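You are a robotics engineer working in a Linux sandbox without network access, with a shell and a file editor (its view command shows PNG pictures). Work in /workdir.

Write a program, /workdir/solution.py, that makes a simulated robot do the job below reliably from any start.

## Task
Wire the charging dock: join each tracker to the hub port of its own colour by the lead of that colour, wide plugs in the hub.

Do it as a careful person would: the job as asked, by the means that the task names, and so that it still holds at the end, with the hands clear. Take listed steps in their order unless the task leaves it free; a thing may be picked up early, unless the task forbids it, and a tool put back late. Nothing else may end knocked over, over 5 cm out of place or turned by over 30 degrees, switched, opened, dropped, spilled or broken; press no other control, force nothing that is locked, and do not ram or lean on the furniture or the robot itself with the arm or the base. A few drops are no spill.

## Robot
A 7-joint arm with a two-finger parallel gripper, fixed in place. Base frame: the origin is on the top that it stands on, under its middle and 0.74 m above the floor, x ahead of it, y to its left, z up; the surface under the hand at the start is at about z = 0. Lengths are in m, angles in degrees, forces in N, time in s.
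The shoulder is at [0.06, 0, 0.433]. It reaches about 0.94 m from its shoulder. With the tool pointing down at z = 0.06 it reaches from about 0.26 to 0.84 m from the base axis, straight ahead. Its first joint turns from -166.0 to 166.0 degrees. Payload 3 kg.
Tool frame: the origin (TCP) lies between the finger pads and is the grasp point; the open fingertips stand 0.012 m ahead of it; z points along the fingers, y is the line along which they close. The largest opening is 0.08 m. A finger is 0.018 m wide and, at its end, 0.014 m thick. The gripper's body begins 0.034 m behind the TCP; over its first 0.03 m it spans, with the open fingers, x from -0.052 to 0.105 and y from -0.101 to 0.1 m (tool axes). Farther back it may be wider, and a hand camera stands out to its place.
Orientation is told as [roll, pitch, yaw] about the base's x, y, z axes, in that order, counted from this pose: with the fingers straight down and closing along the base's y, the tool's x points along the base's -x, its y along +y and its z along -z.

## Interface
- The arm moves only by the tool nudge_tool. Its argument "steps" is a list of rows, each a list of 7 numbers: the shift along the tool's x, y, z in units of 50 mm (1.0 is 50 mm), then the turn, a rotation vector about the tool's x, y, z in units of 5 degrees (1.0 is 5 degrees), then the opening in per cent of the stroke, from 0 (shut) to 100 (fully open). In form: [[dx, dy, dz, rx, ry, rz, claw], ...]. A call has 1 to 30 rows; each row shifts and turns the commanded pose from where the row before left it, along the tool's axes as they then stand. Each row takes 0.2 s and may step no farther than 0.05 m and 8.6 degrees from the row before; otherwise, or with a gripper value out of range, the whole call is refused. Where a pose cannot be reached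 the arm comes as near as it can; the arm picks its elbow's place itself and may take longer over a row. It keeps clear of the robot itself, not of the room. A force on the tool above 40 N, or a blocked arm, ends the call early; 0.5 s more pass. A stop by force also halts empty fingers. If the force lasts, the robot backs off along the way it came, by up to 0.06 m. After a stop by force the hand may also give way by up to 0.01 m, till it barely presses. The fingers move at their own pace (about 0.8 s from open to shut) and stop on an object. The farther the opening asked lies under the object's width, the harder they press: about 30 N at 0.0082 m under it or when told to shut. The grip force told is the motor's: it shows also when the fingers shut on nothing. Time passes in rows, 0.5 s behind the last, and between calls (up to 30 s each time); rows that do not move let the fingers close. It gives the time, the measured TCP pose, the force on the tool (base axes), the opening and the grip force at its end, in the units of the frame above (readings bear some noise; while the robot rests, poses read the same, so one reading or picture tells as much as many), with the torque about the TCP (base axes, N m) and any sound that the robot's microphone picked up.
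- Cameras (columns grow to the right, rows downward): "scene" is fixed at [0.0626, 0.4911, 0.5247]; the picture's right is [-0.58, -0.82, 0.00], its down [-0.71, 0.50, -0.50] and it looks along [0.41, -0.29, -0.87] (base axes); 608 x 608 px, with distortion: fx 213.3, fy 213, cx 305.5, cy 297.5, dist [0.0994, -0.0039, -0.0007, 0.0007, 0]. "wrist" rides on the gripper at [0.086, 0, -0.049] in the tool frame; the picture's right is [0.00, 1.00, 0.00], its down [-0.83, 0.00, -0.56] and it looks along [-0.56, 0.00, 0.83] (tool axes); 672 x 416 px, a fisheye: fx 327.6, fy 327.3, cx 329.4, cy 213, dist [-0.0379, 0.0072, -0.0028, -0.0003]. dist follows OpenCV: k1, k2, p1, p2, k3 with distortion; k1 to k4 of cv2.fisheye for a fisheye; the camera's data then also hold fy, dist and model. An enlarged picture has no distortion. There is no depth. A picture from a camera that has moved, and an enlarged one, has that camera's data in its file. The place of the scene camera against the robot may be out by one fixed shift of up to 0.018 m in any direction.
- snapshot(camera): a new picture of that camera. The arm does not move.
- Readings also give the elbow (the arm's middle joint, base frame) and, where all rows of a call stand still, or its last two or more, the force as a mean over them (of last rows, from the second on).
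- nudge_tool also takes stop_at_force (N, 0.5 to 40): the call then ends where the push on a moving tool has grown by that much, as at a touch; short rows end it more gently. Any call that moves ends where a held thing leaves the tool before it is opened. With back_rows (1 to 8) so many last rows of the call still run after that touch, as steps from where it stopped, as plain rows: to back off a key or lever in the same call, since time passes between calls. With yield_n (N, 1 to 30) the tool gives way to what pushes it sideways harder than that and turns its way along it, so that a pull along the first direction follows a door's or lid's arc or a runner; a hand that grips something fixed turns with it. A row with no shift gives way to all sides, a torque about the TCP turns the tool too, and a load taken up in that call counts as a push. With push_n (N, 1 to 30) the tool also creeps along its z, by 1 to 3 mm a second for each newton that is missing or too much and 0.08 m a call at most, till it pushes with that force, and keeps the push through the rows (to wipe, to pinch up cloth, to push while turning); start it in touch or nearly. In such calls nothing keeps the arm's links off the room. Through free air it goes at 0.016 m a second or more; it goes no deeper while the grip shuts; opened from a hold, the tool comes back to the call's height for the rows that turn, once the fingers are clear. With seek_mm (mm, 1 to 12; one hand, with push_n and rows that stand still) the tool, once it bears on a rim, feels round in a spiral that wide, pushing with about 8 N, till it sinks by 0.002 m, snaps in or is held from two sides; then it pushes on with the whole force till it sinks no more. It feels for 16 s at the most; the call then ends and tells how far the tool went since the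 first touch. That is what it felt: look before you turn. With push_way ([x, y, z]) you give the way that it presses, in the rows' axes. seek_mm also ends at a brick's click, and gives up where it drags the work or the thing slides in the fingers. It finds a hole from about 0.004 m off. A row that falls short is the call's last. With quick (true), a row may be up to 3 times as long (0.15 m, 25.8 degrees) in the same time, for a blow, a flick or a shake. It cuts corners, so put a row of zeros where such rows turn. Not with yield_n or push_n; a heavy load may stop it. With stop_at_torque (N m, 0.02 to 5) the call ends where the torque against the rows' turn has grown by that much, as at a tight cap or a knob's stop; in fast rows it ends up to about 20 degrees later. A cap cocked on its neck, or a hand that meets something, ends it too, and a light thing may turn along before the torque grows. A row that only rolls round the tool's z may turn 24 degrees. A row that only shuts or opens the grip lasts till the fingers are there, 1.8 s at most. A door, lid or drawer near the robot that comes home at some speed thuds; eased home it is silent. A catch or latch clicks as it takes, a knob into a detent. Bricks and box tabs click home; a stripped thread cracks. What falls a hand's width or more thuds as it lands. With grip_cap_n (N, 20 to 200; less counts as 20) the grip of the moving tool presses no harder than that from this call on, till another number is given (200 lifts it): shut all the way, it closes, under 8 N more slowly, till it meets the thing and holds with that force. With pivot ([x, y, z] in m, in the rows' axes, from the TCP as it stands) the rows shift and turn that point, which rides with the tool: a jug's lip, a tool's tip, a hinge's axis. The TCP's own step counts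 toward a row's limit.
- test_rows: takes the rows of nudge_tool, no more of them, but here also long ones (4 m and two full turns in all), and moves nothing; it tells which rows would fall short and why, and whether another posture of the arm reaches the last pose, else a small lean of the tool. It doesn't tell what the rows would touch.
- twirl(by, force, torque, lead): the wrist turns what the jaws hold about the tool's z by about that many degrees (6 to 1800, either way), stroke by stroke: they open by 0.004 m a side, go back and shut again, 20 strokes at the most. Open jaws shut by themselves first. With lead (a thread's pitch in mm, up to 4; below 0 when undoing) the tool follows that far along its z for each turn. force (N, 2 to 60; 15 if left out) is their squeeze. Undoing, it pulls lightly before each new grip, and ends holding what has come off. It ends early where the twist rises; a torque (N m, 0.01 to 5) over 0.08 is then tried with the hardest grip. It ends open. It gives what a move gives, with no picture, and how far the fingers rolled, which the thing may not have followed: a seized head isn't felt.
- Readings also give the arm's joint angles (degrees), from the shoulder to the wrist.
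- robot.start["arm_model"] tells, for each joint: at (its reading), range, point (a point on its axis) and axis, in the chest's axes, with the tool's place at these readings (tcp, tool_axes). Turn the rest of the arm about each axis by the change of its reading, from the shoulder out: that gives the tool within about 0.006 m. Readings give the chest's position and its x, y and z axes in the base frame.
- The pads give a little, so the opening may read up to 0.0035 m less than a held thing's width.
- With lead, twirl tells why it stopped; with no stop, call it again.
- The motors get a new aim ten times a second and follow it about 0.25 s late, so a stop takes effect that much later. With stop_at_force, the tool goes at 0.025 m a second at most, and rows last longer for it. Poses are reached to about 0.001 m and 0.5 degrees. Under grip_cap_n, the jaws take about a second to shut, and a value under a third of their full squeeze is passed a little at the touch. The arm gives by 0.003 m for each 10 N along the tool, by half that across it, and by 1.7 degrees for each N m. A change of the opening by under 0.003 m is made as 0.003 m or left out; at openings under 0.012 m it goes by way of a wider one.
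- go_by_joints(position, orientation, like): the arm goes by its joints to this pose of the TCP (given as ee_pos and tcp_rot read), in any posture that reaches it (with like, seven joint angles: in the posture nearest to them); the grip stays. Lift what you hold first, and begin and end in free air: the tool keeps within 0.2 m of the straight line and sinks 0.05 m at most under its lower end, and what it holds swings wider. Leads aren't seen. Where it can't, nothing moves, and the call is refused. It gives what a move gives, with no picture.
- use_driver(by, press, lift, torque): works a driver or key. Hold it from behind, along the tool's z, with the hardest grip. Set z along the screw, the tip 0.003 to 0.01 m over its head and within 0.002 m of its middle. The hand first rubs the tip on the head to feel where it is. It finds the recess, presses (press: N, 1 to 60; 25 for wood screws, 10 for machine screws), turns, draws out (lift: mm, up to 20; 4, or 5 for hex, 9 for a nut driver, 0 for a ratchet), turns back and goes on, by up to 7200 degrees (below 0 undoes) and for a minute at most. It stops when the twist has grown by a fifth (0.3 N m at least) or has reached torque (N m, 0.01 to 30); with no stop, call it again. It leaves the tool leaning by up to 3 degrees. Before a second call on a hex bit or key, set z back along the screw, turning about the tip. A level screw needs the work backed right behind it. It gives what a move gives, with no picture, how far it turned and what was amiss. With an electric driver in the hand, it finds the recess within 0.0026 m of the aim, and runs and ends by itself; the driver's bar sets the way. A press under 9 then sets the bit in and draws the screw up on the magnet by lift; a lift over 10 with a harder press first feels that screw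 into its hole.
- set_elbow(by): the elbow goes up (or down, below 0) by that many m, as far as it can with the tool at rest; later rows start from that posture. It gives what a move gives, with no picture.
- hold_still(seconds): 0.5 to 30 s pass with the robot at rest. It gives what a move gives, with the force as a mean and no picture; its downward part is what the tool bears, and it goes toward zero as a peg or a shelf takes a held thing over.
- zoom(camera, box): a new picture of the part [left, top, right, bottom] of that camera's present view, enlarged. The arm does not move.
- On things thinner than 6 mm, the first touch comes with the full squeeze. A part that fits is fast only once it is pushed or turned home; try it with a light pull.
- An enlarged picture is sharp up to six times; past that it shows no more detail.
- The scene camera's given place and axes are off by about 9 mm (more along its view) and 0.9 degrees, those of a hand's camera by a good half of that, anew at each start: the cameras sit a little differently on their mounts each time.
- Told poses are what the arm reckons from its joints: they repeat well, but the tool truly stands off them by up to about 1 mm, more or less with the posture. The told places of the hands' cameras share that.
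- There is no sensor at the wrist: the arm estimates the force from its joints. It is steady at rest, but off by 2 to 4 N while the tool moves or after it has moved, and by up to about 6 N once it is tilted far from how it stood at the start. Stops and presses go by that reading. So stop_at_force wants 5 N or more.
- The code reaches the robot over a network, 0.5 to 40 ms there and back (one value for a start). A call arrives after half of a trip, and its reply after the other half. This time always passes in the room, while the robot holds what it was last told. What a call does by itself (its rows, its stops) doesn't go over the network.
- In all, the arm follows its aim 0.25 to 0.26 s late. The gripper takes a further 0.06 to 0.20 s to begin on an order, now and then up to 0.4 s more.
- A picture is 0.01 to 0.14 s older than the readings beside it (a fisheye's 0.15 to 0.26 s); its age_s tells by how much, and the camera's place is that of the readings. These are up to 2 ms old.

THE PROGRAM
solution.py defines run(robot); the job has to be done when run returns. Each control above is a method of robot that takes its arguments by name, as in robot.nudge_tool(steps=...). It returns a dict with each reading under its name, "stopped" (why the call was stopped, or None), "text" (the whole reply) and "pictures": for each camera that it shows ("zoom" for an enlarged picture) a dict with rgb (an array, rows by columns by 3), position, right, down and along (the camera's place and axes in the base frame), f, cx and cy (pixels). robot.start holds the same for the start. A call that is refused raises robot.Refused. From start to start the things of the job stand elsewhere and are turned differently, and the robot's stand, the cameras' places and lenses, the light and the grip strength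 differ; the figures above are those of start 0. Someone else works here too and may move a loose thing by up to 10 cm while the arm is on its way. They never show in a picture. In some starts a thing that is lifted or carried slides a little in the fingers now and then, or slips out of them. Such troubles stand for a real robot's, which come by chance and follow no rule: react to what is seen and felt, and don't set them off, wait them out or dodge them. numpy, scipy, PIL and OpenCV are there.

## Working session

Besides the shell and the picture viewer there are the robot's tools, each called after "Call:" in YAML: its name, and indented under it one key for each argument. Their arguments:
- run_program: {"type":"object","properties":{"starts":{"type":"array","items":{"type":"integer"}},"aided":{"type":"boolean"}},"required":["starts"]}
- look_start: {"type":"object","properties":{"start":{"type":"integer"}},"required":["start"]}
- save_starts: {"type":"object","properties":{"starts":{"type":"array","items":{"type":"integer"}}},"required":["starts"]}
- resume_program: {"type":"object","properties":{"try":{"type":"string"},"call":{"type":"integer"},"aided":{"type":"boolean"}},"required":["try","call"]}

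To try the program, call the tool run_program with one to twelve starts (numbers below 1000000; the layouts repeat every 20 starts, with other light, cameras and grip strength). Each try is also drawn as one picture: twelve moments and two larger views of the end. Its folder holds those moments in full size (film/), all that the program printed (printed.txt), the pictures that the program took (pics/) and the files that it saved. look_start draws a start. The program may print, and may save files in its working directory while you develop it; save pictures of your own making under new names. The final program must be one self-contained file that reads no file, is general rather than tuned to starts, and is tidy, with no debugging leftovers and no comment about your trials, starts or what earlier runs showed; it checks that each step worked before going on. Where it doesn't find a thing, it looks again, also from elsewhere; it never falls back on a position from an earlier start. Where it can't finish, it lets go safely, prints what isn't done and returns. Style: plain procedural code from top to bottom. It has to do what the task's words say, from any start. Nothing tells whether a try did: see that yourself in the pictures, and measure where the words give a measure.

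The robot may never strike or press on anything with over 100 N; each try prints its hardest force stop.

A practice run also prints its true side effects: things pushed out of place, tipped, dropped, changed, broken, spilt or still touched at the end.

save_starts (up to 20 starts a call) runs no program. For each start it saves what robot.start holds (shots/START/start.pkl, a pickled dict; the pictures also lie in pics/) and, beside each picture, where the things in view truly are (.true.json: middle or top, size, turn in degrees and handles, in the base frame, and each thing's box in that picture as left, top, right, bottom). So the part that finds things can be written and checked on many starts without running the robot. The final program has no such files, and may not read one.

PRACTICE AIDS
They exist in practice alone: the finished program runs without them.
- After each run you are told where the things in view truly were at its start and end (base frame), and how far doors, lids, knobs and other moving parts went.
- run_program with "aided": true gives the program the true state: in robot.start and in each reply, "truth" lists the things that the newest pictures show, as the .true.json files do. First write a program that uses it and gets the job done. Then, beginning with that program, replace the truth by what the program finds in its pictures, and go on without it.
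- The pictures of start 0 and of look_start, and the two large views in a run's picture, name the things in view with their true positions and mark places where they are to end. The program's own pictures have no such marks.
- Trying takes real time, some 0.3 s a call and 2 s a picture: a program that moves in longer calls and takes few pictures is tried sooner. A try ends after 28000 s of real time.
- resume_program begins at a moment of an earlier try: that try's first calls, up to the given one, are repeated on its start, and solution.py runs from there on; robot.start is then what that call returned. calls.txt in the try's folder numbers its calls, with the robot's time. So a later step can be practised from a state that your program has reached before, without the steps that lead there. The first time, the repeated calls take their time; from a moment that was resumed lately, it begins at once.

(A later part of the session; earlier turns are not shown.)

```bash
cd /workdir; cat src/f_grip.py; cat dev/harness.py dev/mk.sh dev/rv.sh dev/tr.py dev/mont.py
```

```text
# ---------------------------------------------------------------- choosing a grip

def hand_points(tip, axes, opening):
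    """With the fingertips' middle at tip: the lowest corners of the hand, its camera and its fingers, with a little to spare."""
    body = [(x * side, y, z) for x, z in ((0.021, -0.033), (0.03, -0.06)) for side in (-1, 1) for y in np.linspace(-0.104, 0.104, 27)]
    camera = [(x, y, z) for x, z in ((0.07, -0.056), (0.099, -0.038), (0.108, -0.055)) for y in (-0.024, 0, 0.024)]
    fingers = [(x, side * (opening / 2 + y), z) for x in (-0.01, 0, 0.01) for side in (-1, 1)
               for y, z in ((0, FINGERTIP), (0.007, FINGERTIP), (0.0155, FINGERTIP), (0.021, -0.012))]
    return np.array(body + camera + fingers) @ axes.T + tcp_of(tip, axes)


def hand_clear(arm, bench, tip, axes, opening):
    """Whether the fingertips can come straight down to this place past the dock, the seated plugs and the robot's plate."""
    points = hand_points(tip, axes, opening)
    x, y, z = points.T
    hit = (np.abs(x) < 0.305) & (((y < 0.001) & (z < HUB_TOP + 0.001)) | ((y < 0.007) & (z < 0.008)))
    for port in bench["seated"]:
        half = np.where(y < SEATED_Y - SHOULDER, BODY[port[1]][0] / 2, 0.004)
        hit |= (np.abs(x - bench["ports"][port]) < half + 0.0005) & (y < 0.038) & (z < PORT_Z + 0.006)
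    return not (hit | (points @ arm["frame"].T + arm["origin"] < PLATE_CORNER).all(1)).any()


def beyond_the_dock(tip, axes):
    """How far the hand reaches out low past the ends of the dock, where other things stand."""
    x, _, z = hand_points(tip, axes, 0.02).T
    return max(0.0, np.abs(x[z < 0.12]).max(initial=0) - 0.38)


def clutter_round(view, evidence, bench, plug, far_end, cord):
    """What lies and hangs round a plug and its cord: places on the bench with their weights, and places in the air.

    Far_end holds the places of its own lead's other end, where that is plugged in."""
    colour, frame = plug["colour"], plug_frames(plug["pose"])
    places = np.stack(np.meshgrid(plug["pose"][0] + np.arange(-80, 81) * 0.002, np.arange(135) * 0.002), -1)
    half = BODY[plug["kind"]][0] / 2 + 0.002
    weights, in_air = np.zeros(places.shape[:2]), np.zeros(places.shape[:2], bool)
    for name in COLOURS:
        layer = cord_layer(view, evidence, name, cord if name == colour else ())
        if name in (colour, "white"):
            hide(view, layer, box_corners((SHOULDER - 0.002 if name == colour else 0.011, 0.025), (-half, half), (-0.004, 0.004)) @ frame + plug["pose"][:3])
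        if name == colour:
            hide(view, layer, box_corners((-0.026, SHOULDER), (-0.0055, 0.0055), (-0.002, 0.002)) @ frame + plug["pose"][:3])
        low, high = (in_picture(view, pixels) & (sample(layer, pixels) > 0.55) for pixels in (project(view, level(places)) for level in (lying, hanging)))
        tied = len(seats(bench, name))
        if tied:
            in_air |= high & (places[..., 1] < 0.11)
            low &= (places[..., 1] > 0.075) | (tied == 1 and name != colour)
        weights = np.maximum(weights, low * (TIED if tied else LOOSE))
    for other in bench["plugs"]:
        if port_of(other) != port_of(plug):
            along, across = np.moveaxis((places - other["pose"][:2]) @ plug_frames(other["pose"])[:2, :2].T, -1, 0)
            weights[(np.abs(along - 0.003) < 0.019) & (np.abs(across) < BODY[other["kind"]][0] / 2)] = THICK
    known = [np.c_[np.full(40, bench["ports"][port]), np.linspace(0.005, 0.05, 40)] for port in bench["seated"]]
    return places[weights > 0], weights[weights > 0], np.vstack([places[in_air]] + known + 4 * [far_end[:, :2]])


def grip_options(plug, cord, directions, seen):
    """Ways to take a plug: by its body or collar for the port, or anywhere on it or its cord to move it on the bench.

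    With a run-in the fingers land that much nearer the tip and sweep back, pushing leads off the plug."""
    middle, yaw = plug["pose"][:3], plug["pose"][3]
    width = BODY["on edge" if plug["on edge"] else plug["kind"]][0]
    holds = [("body", toe - 0.009 * np.cos(np.radians(tilt)), tilt, turn, run_in, price)
             for tilt, toe, price in ((14, 0.008, 0), (7, 0.008, 0.1), (14, 0.003, 0.3), (25, 0.009, 0.05), (35, 0.009, 0.3))
             for turn in range(-30, 31, 10) for run_in in (0, 0.011, 0.021, 0.031)]
    holds += [("collar", COLLAR_HOLD - abs(turn) / 8000, 7, turn, run_in, 0.5 + abs(turn) / 40)
              for turn in (-8, 0, 8) for run_in in (-0.002, 0.012, 0.024, 0.036, 0.048)]
    if plug["on edge"]:
        holds = []
    holds += [("any", place, tilt, turn + reverse, 0, 3 + reverse / 180 + abs(place) * 15 + tilt / 100)
              for place in (-0.024, -0.012, 0, 0.01, 0.02) for tilt in (7, 30) for turn in range(-45, 46, 15) for reverse in (0, 180)]
    options = []
    for hold, place, tilt, turn, run_in, price in holds if plug["score"] else ():
        askew = np.radians(abs((turn + 90) % 180 - 90))
        foremost = place + run_in + 0.009 + width / 2 * np.sin(askew)
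        opening = (width if foremost > SHOULDER - 0.002 else 0.006) / np.cos(askew) + 0.022 * np.tan(askew) + 0.0065
        options.append({"hold": hold, "place": place, "tilt": tilt, "yaw": yaw + np.radians(turn), "opening": opening,
                        "tip": middle + heading(yaw) * place, "run-in": heading(yaw) * run_in, "cord": 0.0,
                        "price": price + 4 * askew ** 2 + (0.2 + 8 * run_in if run_in > 0 else 0)})
    for index, tilt, turn in itertools.product(range(4, len(cord) - 2), (7, 20), (0, -0.4, 0.4)):
        if seen[index - 1:index + 2].all():
            options.append({"hold": "cord", "tilt": tilt, "yaw": directions[index] + np.pi + turn, "opening": 0.0125 + 0.015 * abs(turn),
                            "tip": cord[index], "run-in": np.zeros(3), "cord": index * CORD_STEP,
                            "price": 3.3 + 0.06 * index + abs(turn) + tilt / 100})
    return options


def finger_zones(places, grips, margin):
    """For each grip and place, where the fingers land: whether it is between them, under one, or swept by the run-in."""
    yaws, openings = (np.array([[grip[key]] for grip in grips]) for key in ("yaw", "opening"))
    tips, run_ins = (np.array([grip[key] for grip in grips]) for key in ("tip", "run-in"))
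    dx, dy = np.moveaxis(places - (tips + run_ins)[:, None, :2], -1, 0)
    ahead = dx * np.cos(yaws) + dy * np.sin(yaws)
    out = np.abs(dy * np.cos(yaws) - dx * np.sin(yaws)) - openings / 2
    level_with = (ahead > -0.012) & (ahead < 0.009 + margin)
    swept = (out < 0.0155) & (ahead <= -0.012) & (ahead > -0.012 - np.linalg.norm(run_ins, axis=1, keepdims=True))
    return level_with & (out < margin), level_with & (out >= margin) & (out < 0.0155), swept


def by_price(grips, low, weights, in_air):
    """The grips in the order of their price, to which is added what their fingers would catch, tread on or sweep."""
    between, under, swept = finger_zones(low, grips, 0.001)
    prices = (between + under * np.where(weights == THICK, 1, 0.06 / weights) + 0.05 * swept) @ weights
    between, under, swept = finger_zones(in_air, grips, 0.003)
    prices += (TIED * between + 0.06 * under + 0.02 * swept).sum(1)
    return sorted((dict(grip, price=grip["price"] + price) for grip, price in zip(grips, prices)), key=lambda grip: grip["price"])


def carry_axes(grip):
    """The tool's axes with the held plug level and pointing into the ports. The pads set a body square, but not a collar."""
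    return tool_axes(WAY, grip["tilt"], grip["roll"] if grip["hold"] == "collar" else 0)


def seated_tip(bench, plug, grip):
    """Where the fingertips are with the plug home in its port."""
    return np.array([bench["ports"][port_of(plug)], SEATED_Y - grip["place"], PORT_Z - plug["pose"][2] + grip["tip"][2]])


def fitted_in(arm, bench, plug, option):
    """The option as a grip, with the least roll that lifts the hand's near end over the dock. None where there is no room."""
    side = -np.sign(np.cos(option["yaw"]))
    thin = option["hold"] in ("cord", "collar") or option["opening"] < 0.014 or option["place"] < SHOULDER
    for roll in (0, 3) if thin else (0, 4, 8, 11):
        height = 0.009 * np.sin(np.radians(option["tilt"])) + (option["opening"] / 2 + 0.014) * np.sin(np.radians(roll))
        if roll and height > (0.003 if thin else 0.0075):
            break
        grip = dict(option, tip=above(option["tip"], height), roll=side * roll,
                    axes=tool_axes(heading(option["yaw"]), option["tilt"], side * roll))
        if all(hand_clear(arm, bench, grip["tip"] + share * grip["run-in"], grip["axes"], grip["opening"]) for share in (0, 1)):
            grip["price"] += 0.03 * roll + 15 * beyond_the_dock(grip["tip"], grip["axes"])
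            if grip["hold"] in ("any", "cord"):
                return grip
            held = BODY[plug["kind"]][0] if grip["hold"] == "body" else 0.005
            seat = seated_tip(bench, plug, grip)
            grip["price"] += 0.3 * (not hand_clear(arm, bench, seat, tool_axes(WAY, grip["tilt"] - 5), held))
            return grip if hand_clear(arm, bench, seat, carry_axes(grip), held) else None
    return None


def slack(bench, colour, place, used):
    """How much cord is to spare between a seated plug of that colour, if any, and a place that much cord from the other plug."""
    return min((CORD_LENGTH - 0.07 - used - np.hypot(place[0] - x, place[1] - 0.067) for x in seats(bench, colour)), default=1.0)


def way_out(arm, bench, plug, grip, clutter):
    """The shifts that draw a gripped plug out from under whatever lies or hangs over it ahead of the fingers.

    The fingers rise first, so as to pass over the cords behind them."""
    along, across = ((clutter - plug["pose"][:2]) @ plug_frames(plug["pose"])[:2, :2].T).T
    over = along[(np.abs(across) < 0.011) & (along > (grip["tip"] - plug["pose"][:3]) @ heading(plug["pose"][3])) & (along < 0.025)]
    if grip["hold"] == "cord":
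        lift, back = 0.04 * UP, 0.06 * unit(lying(grip["tip"]) - plug["pose"][:3])
    elif len(over) > 2:
        lift, back = 0.012 * UP, -heading(plug["pose"][3]) * min(0.03 - over.min(), 0.06)
    else:
        return []
    for shift in (back, 0.7 * back - 0.015 * WAY, 0.5 * back, -0.025 * WAY):
        if slack(bench, plug["colour"], grip["tip"] + shift, grip["cord"]) > 0 \
                and all(hand_clear(arm, bench, grip["tip"] + lift + share * shift, grip["axes"], 0.016) for share in (0.5, 1)):
            return [lift, lift + shift]
    return []


def plan_grip(arm, bench, plug, view, evidence):
    """The cheapest grip that the hand has room for and the arm can reach. Holds that missed cost more, and chance brings in others."""
    port, far_end = port_of(plug), np.zeros((0, 3))
    if mate_of(port) in bench["seated"]:
        places, _, seen = follow_cord(view, evidence, plug["colour"], home_pose(bench, mate_of(port)), hanging, 0.09)
        far_end = places[seen]
    cord = follow_cord(view, evidence, plug["colour"], plug["pose"], lying, 0.17, far_end)
    low, weights, in_air = clutter_round(view, evidence, bench, plug, far_end, cord[0])
    yaw = plug["pose"][3]  #dbg
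    grips = [grip for grip in (fitted_in(arm, bench, plug, option) for option in grip_options(plug, *cord)) if grip]
    for grip, chance in zip(grips, np.random.default_rng(bench["tries"][port]).random(len(grips))):
        grip["price"] += 0.3 * max(bench["tries"][port] - 2, 0) * chance + 1.5 * bench["missed"][port].count(grip["hold"])
    refused = []
    for grip in by_price(grips, low, weights, in_air) if grips else ():
        if any(angle_between(grip["axes"], axes) < 4 for axes in refused):
            continue
        pos = tcp_of(grip["tip"], grip["axes"])
        poses = [(above(pos), grip["axes"]), (pos, grip["axes"]), (above(pos), grip["axes"])]
        if grip["hold"] in ("body", "collar"):
            home = tcp_of(seated_tip(bench, plug, grip), carry_axes(grip))
            poses += [(above(home - 0.04 * WAY), carry_axes(grip)), (home, carry_axes(grip))]
        if in_reach(arm, *poses):
            grip["way out"] = way_out(arm, bench, plug, grip, np.vstack([low, in_air]))
            print("grip", grip["hold"], "at %d tilt %d turn %d roll %d open %d" % (-grip["cord"] * 1000 or grip["place"] * 1000, grip["tilt"], (np.degrees(grip["yaw"] - yaw) + 180) % 360 - 180, grip["roll"], grip["opening"] * 1000), "run-in %d" % (grip["run-in"] @ heading(yaw) * 1000), "out", (grip["way out"][-1][:2] * 1000).round() if grip["way out"] else "[0. 0.]", "price %.2f" % grip["price"], "refused", len(refused))  #dbg
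            return grip
        refused.append(grip["axes"])
    return None


import pickle as _pickle, time as _time
_inner = run
np.set_printoptions(suppress=True, linewidth=200, legacy='1.25')
LOG = []
class _Spy:
    def __init__(s, robot):
        s._r = robot; s.start = robot.start; s.Refused = robot.Refused; s.n = 0; s.truth = {}
        s.f = open('log.pkl', 'wb'); _pickle.dump(('start', {}, robot.start), s.f); s.keep(robot.start)
    def keep(s, r):
        for t in r.get('truth', []) or []: s.truth[t['name']] = t
    def __getattr__(s, name):
        f = getattr(s._r, name)
        def call(**kw):
            r = f(**kw); s.n += 1; s.keep(r)
            q = dict(r); q['pictures'] = {c: {k: v for k, v in p.items() if k != 'rgb'} for c, p in r.get('pictures', {}).items()}
            _pickle.dump((name, kw, q), s.f); s.f.flush()
            if 'ee_pos' in r:
                print('  #%d' % s.n, r['t'], r['ee_pos'], r['tcp_rot'], 'F', r['force'], 'w', r['gripper_width'], r['grasp_force'], [round(j) for j in r['joint angles']], r.get('heard', ''), r['stopped'] or '', file=s.out)
            else: print('  #%d' % s.n, name, kw if name != 'test_rows' else r['text'], file=s.out)
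            s.out.flush()
            return r
        return call
def run(robot):
    import builtins
    spy = _Spy(robot); spy.out = open('trace.txt', 'w'); plain = builtins.print
    def both(*a, **k):
        if 'file' in k: return plain(*a, **k)
        plain(*a, file=spy.out); spy.out.flush()
        if str(a[0]).startswith(('Not', 'All')): plain(*a)
    globals()['print'] = both
    t0 = _time.time()
    try: _inner(spy)
    finally: plain('real s', round(_time.time() - t0), 'cpu', round(_time.process_time(), 1))
#!/bin/bash
cd /workdir; cat src/[a-z]_*.py "$@" dev/harness.py > solution.py; python3 -m py_compile solution.py && wc -l solution.py
#!/bin/bash
# compact real trace, one line per op
awk '/^  #/{ if ($2 ~ /^[0-9]/) t=$2; n=$1; if ($0 ~ /pop/) printf "| POP%s ", n; if ($0 ~ /limit|left the/) printf "| STOP%s ", n; next} /^=====/{printf "\n%s t%d %s ", n, t, substr($0,7); next} /^survey/{printf "| survey "; next} /^{/{next} {printf "| %s ", $0}' $1/trace.txt | sed 's/  */ /g; s/ False//; s/step \[-\?0. -\?0.\] //; s/out \[-\?0. -\?0.\] //; s/ refused 0//; s/run-in 0 //; s/roll 0 //; s/turn 0 //; s/\[ /[/g; s/ \]/]/g' | cut -c1-${2:-420}; echo
import sys,re; sys.path.insert(0,'dev')
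from load import *
np.set_printoptions(suppress=True,linewidth=200)
# tr.py RUN first last name...: the calls in the dock's frame with the true places of these plugs (gw, rn, ...)
run=sys.argv[1]; L=load(run); C=dict(r='red',y='yellow',g='green',b='blue',w='white'); K=dict(w='wide',n='narrow')
for l in open(run+'/trace.txt'):
    if l.startswith('calibration'): o=np.array([float(x) for x in re.findall(r'\[(.*?)\]',l)[1].split()][:2]+[0])
o=np.round((o-[0,21,0])/25)*25+[0,21,0]
for i in range(int(sys.argv[2]),int(sys.argv[3])+1):
    f,kw,r=L[i]
    if 'ee_pos' not in r: continue
    s=''
    for a in sys.argv[4:]:
        for t in r.get('truth',[]):
            if t['name']==f'{K[a[1]]} {C[a[0]]} plug': s+=' %s %s %d %d'%(a,(np.array(t['centre'])*1000-o).round().astype(int),t['yaw']%360-180,t['tilt'])
    print('#%d t%.0f'%(i,r['t']),(np.array(r['ee_pos'])*1000-o).round(1),np.round(r['tcp_rot']).astype(int),'F',np.round(r.get('mean force',r['force'])).astype(int),'w%.1f'%(r['gripper_width']*1000),s,r.get('heard',''),(r['stopped'] or '')[11:60])
import sys; sys.path.insert(0,'dev')
from load import *
run=sys.argv[1]; L=load(run)
ims=[]
for a in sys.argv[2:]:
    n=int(a)
    while not any('file' in p for p in L[n][2].get('pictures',{}).values()) or L[n][0] not in('zoom','snapshot'): n+=1
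    p=list(L[n][2]['pictures'].values())[0]
    im=cv2.imread(p['file']); s=600/im.shape[0]; im=cv2.resize(im,(600,600),interpolation=cv2.INTER_AREA)
    cv2.putText(im,'#%d'%n,(5,22),0,0.8,(0,0,255),2); ims.append(im)
c=min(3,len(ims))
while len(ims)%c: ims.append(0*ims[0])
cv2.imwrite('/tmp/m.png',np.vstack([np.hstack(ims[i:i+c]) for i in range(0,len(ims),c)]))
```

```bash
cd /workdir; dev/rv.sh runs/015_start44 330; echo; dev/rv.sh runs/015_start50 330
```

```text
| calibration [2.94 -4.79 4.49 4.57 11.21 12.55 3.06] [376. 271.89 0.68 -4.86] 0.3 [60, 42, 51, 180, 180] | rims [0.84 0.86 0.84 0.81 0.82 0.17] | calibration [3.8 -4.22 4.14 6.03 7.5 8.66 5.54] [376.12 272.18 0.55 0.29] 0.34 [60, 30, 42, 204, 204, 45, 36] | discs [0.118, 0.19, -0.262, -0.118, -0.19] [[0.4, 0.12, -0.83, -1.06, -
#22 t28 yellow narrow 0.86 [32.6 42.7] 8 -0.24 | grip body at 0 tilt 14 open 18 price 0.00 | in hand narrow 0.74 [1.6 1.6 0. -13.4 0.] 0.86 [1.5 -2.6 2.8 -10.7 -68.6] | seek snap -4.0 [-0.0003, -0.0057, 0.0014] | seat yellow narrow 0.55 [0. -0.7 -0. 21.7 0.] 
#36 t54 yellow wide 0.95 [110.3 41.4] -31 0.37 | grip body at 0 tilt 14 roll 4 open 22 price 0.12 | in hand wide 0.88 [1.4 1.1 0. -19.7 0.] 0.81 [1.4 0.9 0.4 -13.9 -19.4] | seek 2.6 [-0.0003, -0.003, -0.0005] | seat yellow wide 0.78 [0.6 1.7 0. -33.3 0.] | seat yellow wide 0.78 [0.2 1.6 0. -27.9 0.] 
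#52 t83 yellow wide proud | press True True 0.0051 [-5.5, 31.9, 0.4] | seat yellow wide 0.63 [-0.1 -0.3 0. -10.8 0.] 
#65 t101 blue wide 0.96 [-101.7 48.1] 4 0.46 | grip body at 0 tilt 14 open 22 price 0.00 | in hand wide 0.88 [1.7 1.7 -0. -4.9 0.] 0.88 [1.7 1.8 -0.1 -7.4 -11.3] | seek snap -0.9 [-0.0003, -0.0075, 0.001] | seat blue wide 0.76 [-0.6 -1.8 0. 8.7 0.] 
#80 t129 blue narrow 0.9 [-150.9 41.1] -47 -0.31 | grip body at 0 tilt 25 turn 10 roll 4 open 22 price 0.29 | in hand narrow 0.87 [1.6 -2.1 -0. -16.1 0.] 0.9 [1.5 -3.7 2. -15.7 -19.8] | seek 0.5 [0.0003, -0.0037, 0.0039] | press True False 0.0051 [0.0, -0.1, -0.2] | seat blue narrow 0.62 [0.2 -2. 0. -27.7 0.] 
#97 t173 white wide 0.98 [-243.4 24.2] -19 0.31 | grip any at 0 tilt 30 roll 4 open 22 price 3.42 | put down [-185. 80.] 17 | STOP#103 
#109 t188 white wide 0.99 [-244.7 22.] -23 0.32 | grip any at 0 tilt 30 roll 4 open 22 price 3.42 | put down [-185. 60.] 17 
#120 t205 white wide 0.8 [-183.8 60.8] 16 0.29 | grip collar at -23 tilt 7 open 12 run-in -2 price 0.63 | in hand wide 1.03 [1. 1.2 -0. -47.5 0.] 0.91 [1. -0.4 0.7 -38.7 -100.2] | in hand narrow 0.86 [3. 1.2 0. 21.6 0.] 0.89 [2.6 -3.3 2.3 12.6 -213.7] | seek 3.7 [-0.0008, -0.0025, -0.002] | press True True 0.0051 [1.8, 32.7, 0.9
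#140 t253 white narrow 0.86 [-190.7 66.5] -57 -0.46 | grip body at 0 tilt 25 roll 4 open 18 price 0.17 | in hand narrow 1.08 [1.9 -0.6 -0. -8.3 0.] 1.08 [1.9 -0.7 -0.6 -4.6 -57.] | seek snap -1.9 [0.0004, -0.0062, 0.0022] | seat white narrow 0.96 [0.1 -2.1 0. 2.2 0.] 
#154 t280 green narrow 0.75 [-60.3 119.8] -65 -0.26 | grip body at 0 tilt 14 open 18 out [17. 8.] price 4.08 | take failed 3.3 0.0125 
#162 t294 green narrow 0.86 [-60.4 118.7] -66 -0.43 | grip body at 1 tilt 35 open 18 out [14. 6.] price 4.20 | in hand narrow 0.96 [0.9 -0.9 0. -38.7 0.] 0.95 [0.8 -2. 2.6 -39.5 30.1] | seek snap -2.3 [0.0, -0.0059, 0.0016] | seat green narrow 0.74 [0.1 -1.8 0. -45.6 0.] 
#180 t324 green wide 0.74 [66.7 97.3] 91 0.24 | grip body at 0 tilt 25 turn -10 roll -4 open 26 run-in 30 price 7.71 | STOP#187 | survey 
#197 t351 green wide 0.77 [53.1 108.5] 68 0.14 | grip cord at -36 tilt 7 turn 45 open 18 out [-59. 12.] price 4.37 | put down [-125. 170.] 34 
#212 t379 green wide 0.77 [-114. 221.7] 114 True -0.1 | grip any at 0 tilt 7 open 15 price 3.30 | put down [-110. 170.] 34 
#223 t399 green wide 0.78 [-102.1 176.6] 53 0.3 | grip body at 0 tilt 25 turn 10 open 26 price 0.23 | take failed 0.2 0.0086 
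#231 t413 red narrow 0.92 [145.5 79.6] -17 -0.45 | grip body at 0 tilt 14 open 18 out [5. 15.] price 0.00 | in hand narrow 0.83 [1.9 0.2 0. -9.5 0.] 0.84 [1.8 -2.2 1.7 -5.9 -44.2] | seek snap -1.7 [-0.0003, -0.005, 0.0011] | seat red narrow 0.64 [-0.2 -1.8 0. 14.5 0.] 
#246 t436 red wide 0.95 [201.6 59.] 6 0.35 | grip collar at -23 tilt 7 open 12 run-in -2 price 0.50 | in hand wide 0.85 [1.3 -6.5 0. -18.7 0.] 0.86 [1.3 -5.8 -0.2 -18.2 -56.9] | seek 1.2 [0.0004, -0.0032, 0.0004] | seat red wide 0.86 [-0.3 1. 0. 5.5 0.] | seat red wide 0.86 [-0.5 1.2 0. 2.1 0.] 
#262 t475 red wide proud | press True 0.0051 [-2.7, 0.5, 1.7] | seat red wide 0.73 [-0.3 -2. 0. -3.5 0.] 
#274 t490 green wide 0.78 [-99.2 181.9] 63 -0.3 | grip collar at -23 tilt 7 open 12 run-in -2 price 0.85 | in hand wide 0.43 [2.3 8. -0. 38.5 0.] 0.6 [2.7 12.2 -2.4 20.9 -134.5] | put down [-185. 145.] 0 
#288 t512 green wide 0.68 [-162. 148.1] -21 True -0.08 | grip any at 10 tilt 7 open 15 price 3.41 | put down [-200. 100.] 0 
#299 t533 green wide 0.72 [-179.7 104.4] 16 -0.19 | grip collar at -23 tilt 7 open 22 run-in 12 out [-3. 10.] price 1.28 | take failed 2.6 0.0082 
#308 t546 green wide 0.73 [-176.9 124.5] 2 -0.45 | grip cord at -40 tilt 7 turn -105 open 12 out [39. 45.] price 4.13 | put down [-110. 170.] 34 
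#321 t568 green wide 0.78 [-116.3 157.9] -9 -0.28 | grip collar at -24 tilt 7 turn 8 open 25 run-in 24 price 1.18 | in hand wide 0.41 [-1.4 8.2 0. -20.6 0.] 0.43 [-1.1 10.1 -2.2 -3.2 -24.6] | put down [-155. 170.] 17 
#337 t591 green wide 0.76 [-115.5 157.5] -14 0.17 | grip collar at -23 tilt 7 open 12 run-in -2 price 0.83 | in hand wide 0.43 [2.5 9.1 -0. -5.1 0.] 0.63 [2.3 11.7 -4.2 -16.1 -253.1] | in hand wide 0.48 [-0.3 2.2 0. 30.6 0.] 0.53 [-0.1 4.4 -1.7 32.9 97.7] | put down [-50. 80.] 52 
#354 t617 green wide 0.84 [-56.4 77.4] 45 0.36 | grip any at 0 tilt 7 roll -8 open 22 price 3.36 | take failed 0.1 0.0168 
#362 t629 green wide 0.83 [-56.8 78.8] 45 0.33 | grip collar at -24 tilt 7 turn -8 open 25 run-in 24 out [-37. 37.] price 3.27 | take failed 0.6 0.016 
#371 t642 green wide 0.76 [-69.7 89.7] 35 0.47 | grip collar at -23 tilt 7 open 22 run-in 24 out [-31. 43.] price 4.89 | take failed 0.5 0.0168 
#380 t656 green wide 0.69 [-80.4 104.8] 26 0.26 | grip any at 10 tilt 7 open 22 price 5.71 | take failed -0.2 0.0168 
#388 t669 green wide 0.7 [-79.9 104.4] 28 0.24 | grip cord at -32 tilt 20 turn -77 open 12 out [-4. 60.] price 6.12 | take failed 3.0 0.0027 
#399 t688 green wide 0.69 [-78.5 142.4] 44 0.24 | grip collar at -23 tilt 7 open 12 run-in -2 out [-34. 34.] price 5.45 | in hand wide 0.44 [1.5 7.5 0. -3.1 0.] 0.53 [1.7 3.8 4. 12.8 119.5] | put down [-65. 60.] 34 
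#416 t717 green wide 0.96 [-69.4 92.] 19 0.37 | grip collar at -23 tilt 7 open 22 run-in 48 out [-17. 50.] price 3.42 | POP#422 | STOP#422 | take failed -0.3 0.0047 | STOP#425 | seat green narrow 0.14 [0.3 8.1 0. 50.4 0.] | seat white narrow 0.62 [-2.8 1.1 0. 65.2 0.] | POP#427 | seat blue narrow 0.01 [0.5 -0.1 0. 19.2 0.] | sea


| calibration [-0.15 -5.5 -8.31 -2.87 -0.63 -7.12 5.7] [374.54 271.57 0.52 4.59] 0.27 [60, 60, 71, 180, 180] | rims [0.84 0.82 0.81 0.87 0.83 0.18] | calibration [-0.68 -5.41 -9.57 -2.37 1.08 -4.97 13.06] [374.65 271.62 0.43 1.57] 0.36 [60, 60, 70, 204, 216, 52, 52] | discs [-0.262, -0.19, 0.19, -0.118, 0.118] [[-0.82, -0.16, 0.
#22 t28 blue wide 0.94 [-31.5 88.8] -9 0.35 | grip body at 0 tilt 14 open 22 out [2. 10.] price 0.00 | in hand wide 0.86 [-0.3 0.7 0. 2.6 0.] 0.85 [-0.2 0.3 0.5 2. 3.9] | seek snap -0.4 [0.0002, -0.0077, 0.0009] | seat blue wide 0.78 [0.4 -2.1 0. 4. 0.] 
#37 t52 blue narrow 0.95 [-88.1 93.5] -40 -0.51 | grip body at 0 tilt 14 open 18 price 0.00 | in hand narrow 0.76 [-0.4 0.7 -0. 0.5 0.] 0.84 [-0.4 -1.5 1. -3.8 -140.5] | seek 0.4 [-0.0019, -0.0035, -0.0005] | press True False 0.0042 [-1.4, -0.4, 4.1] | seat blue narrow 0.65 [0.4 -1. 0. -5.7 0.] 
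#54 t84 green narrow 0.98 [8.9 45.4] -62 -0.54 | grip body at 0 tilt 14 roll 11 open 18 price 0.33 | in hand narrow 0.86 [-0.2 1.1 -0. -6.4 0.] 0.86 [-0.1 0.3 0.9 -8.3 -20.8] | seek 3.3 [0.0003, -0.0024, 0.0] | press True True 0.0045 [0.7, 27.2, 0.7] | seat green narrow 0.77 [0.3 -1.4 0. -16.8 0.] 
#75 t125 green wide 0.76 [12. 88.7] 33 0.24 | grip cord at -48 tilt 7 turn 64 open 12 out [-52. 30.] price 4.09 | put down [-110. 170.] 34 
#88 t149 green wide 0.97 [-111.9 168.1] 29 0.44 | grip body at 0 tilt 14 open 22 price 0.00 | in hand wide 0.86 [-0.2 0.7 -0. 4. 0.] 0.87 [-0.2 0.6 0.1 3.8 17.3] | seek snap -0.6 [0.0005, -0.0067, 0.0009] | seat green wide 0.89 [0.3 -1.9 -0. -0.7 0.] 
#102 t173 red narrow 0.92 [146.6 107.9] -32 -0.44 | grip body at 0 tilt 14 open 18 price 0.00 | in hand narrow 0.81 [-0.3 1. -0. 1.5 0.] 0.81 [-0.2 -1.4 1.8 -1.3 -67.3] | seek snap -0.9 [0.0, -0.0058, 0.0008] | seat red narrow 0.61 [0.2 -1. 0. 12.9 0.] 
#116 t195 red wide 0.92 [196.2 67.] 18 0.49 | grip collar at -23 tilt 7 open 12 run-in -2 price 0.50 | in hand wide 0.91 [-0.8 0.9 0. -13.6 0.] 0.91 [-0.7 0.8 0.2 -14.4 -1.9] | seek 6.4 [-0.0004, -0.0003, -0.0022] | in hand wide 0.85 [0.4 0.7 0. 4.3 0.] 0.91 [0.4 -0.5 1.2 -0.9 72.4] | seek 6.6 [-0.0007, 0.0005, 0.0023] | put dow
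#138 t261 red wide 0.91 [226.1 116.3] 85 0.34 | grip collar at -23 tilt 7 open 12 run-in -2 price 0.50 | in hand wide 0.68 [-0.5 1.1 0. -2.6 0.] 0.9 [-0.4 0.9 0.8 -5. -45.3] | seek 6.5 [-0.0011, -0.0001, -0.0014] | in hand wide 0.9 [0.3 -0.3 -0. -6.5 0.] 0.92 [0.2 -0.9 0.5 -7.6 62.7] | seek 6.4 [0.001, 0.0004, -0.0011] | put dow
#167 t340 red wide 0.92 [212.7 55.2] 45 0.35 | grip any at 0 tilt 7 roll -8 open 22 price 3.37 | put down [220. 100.] 17 
#178 t358 red wide 0.92 [220.8 92.5] 64 0.34 | grip collar at -24 tilt 7 turn 8 roll -3 open 15 run-in -2 price 0.92 | put down [205. 145.] 0 
#193 t384 yellow narrow 0.85 [32.2 122.8] -12 -0.26 | grip body at -5 tilt 14 open 18 out [3. 15.] price 0.48 | in hand narrow 0.87 [-0.3 0.6 0. -1. 0.] 0.83 [-0.2 -2.5 3. -3.4 -34.9] | seek snap -1.7 [0.0006, -0.0054, 0.0012] | seat yellow narrow 0.55 [0.6 -0.6 0. 12.5 0.] 
#209 t414 yellow wide 0.86 [96.5 99.4] -75 0.33 | grip collar at -23 tilt 7 open 12 run-in -2 out [33. 9.] price 0.50 | in hand wide 0.9 [-0.1 1.8 -0. -1.2 0.] 0.9 [-0.1 1.4 0.4 -4.4 -3.5] | seek 4.3 [-0.0003, -0.0023, -0.0019] | press True True 0.0048 [0.8, 34.8, 1.1] | seat yellow wide 0.68 [-0.2 -1.8 0. 7.8 0.] 
#228 t459 white wide 0.7 [-241.8 95.7] 12 0.25 | grip cord at -20 tilt 7 open 12 out [-12. 59.] price 3.67 | put down [-230. 170.] 0 
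#241 t477 white wide 0.82 [-217.8 166.5] 23 0.45 | grip collar at -23 tilt 7 open 12 run-in -2 price 0.50 | in hand wide 1.02 [-0.6 -0.2 -0. -8.6 0.] 0.99 [-0.5 -0.9 0.6 -10.9 -12.3] | in hand narrow 0.85 [1.7 -0.4 0. 81.7 0.] 0.85 [1.1 -6.8 5. 47.2 -156.5] | seek 2.6 [-0.0007, -0.0038, -0.0019] | press True True 0.0045 [0.3, 35
#261 t525 white narrow 0.83 [-267.7 99.] -85 -0.21 | grip body at 0 tilt 14 roll 8 open 18 run-in 11 price 1.29 | in hand narrow 0.91 [-0.3 4.6 0. -3.9 0.] 0.99 [-0.5 3.4 0.6 -10. -112.3] | seek snap 2.5 [-0.0002, -0.0069, -0.0003] | seat white narrow 0.96 [0.7 -1.4 0. -7.9 0.] 
#276 t553 red wide 0.91 [190.7 91.6] 77 0.33 | grip any at 0 tilt 7 roll -8 open 22 price 3.66 | put down [205. 145.] 0 
#289 t575 red wide 0.79 [210.3 94.6] 11 0.43 | grip collar at -24 tilt 7 turn 8 open 15 run-in -2 price 0.84 | in hand wide 0.39 [-1.4 4.8 -0. -59.7 0.] 0.63 [-0.7 -0.4 4.9 -58. -63.4] | seek 9.2 [0.0018, 0.0014, 0.0007] | in hand wide 0.64 [-0.4 -0.4 -0. -0.5 0.] 0.65 [-0.6 0.3 -1.8 -7.7 -81.1] | seek 10.6 [-0.0008, 0.0011, 0.0
#313 t644 red wide 0.78 [159.6 192.8] 22 0.2 | grip collar at -23 tilt 7 open 22 run-in 12 price 1.31 | take failed 2.9 0.0084 
#322 t659 red wide 0.79 [155.2 200.4] 30 -0.19 | grip collar at -23 tilt 7 open 22 run-in 36 price 3.22 | take failed 0.1 0.0081 
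#331 t671 red wide 0.79 [156.7 200.4] 32 -0.17 | grip any at 20 tilt 7 turn 14 open 28 price 3.72 | put down [205. 145.] 0 
#342 t689 red wide 0.78 [203.2 147.8] 6 -0.36 | grip collar at -23 tilt 7 open 12 run-in -2 price 1.28 | in hand wide 0.42 [-2. 8.4 0. -58.9 0.] 0.53 [-1.8 9.7 -2.2 -58.7 -132.3] | put down [190. 100.] 0 
#357 t713 red wide 0.9 [191.3 98.9] -3 0.35 | grip collar at -23 tilt 7 open 22 run-in 12 price 0.99 | in hand wide 0.79 [-0.3 1.4 -0. -25.1 0.] 0.83 [-0.2 1.2 0.9 -29.4 -37.3] | seek 6.2 [0.0006, -0.0008, 0.0002] | in hand wide 0.91 [-0.3 -1. 0. 8.6 0.] 0.91 [-0.3 -1.7 0.9 6.6 4.8] | seek 6.6 [0.0012, 0.0001, -0.0009] | put dow
```

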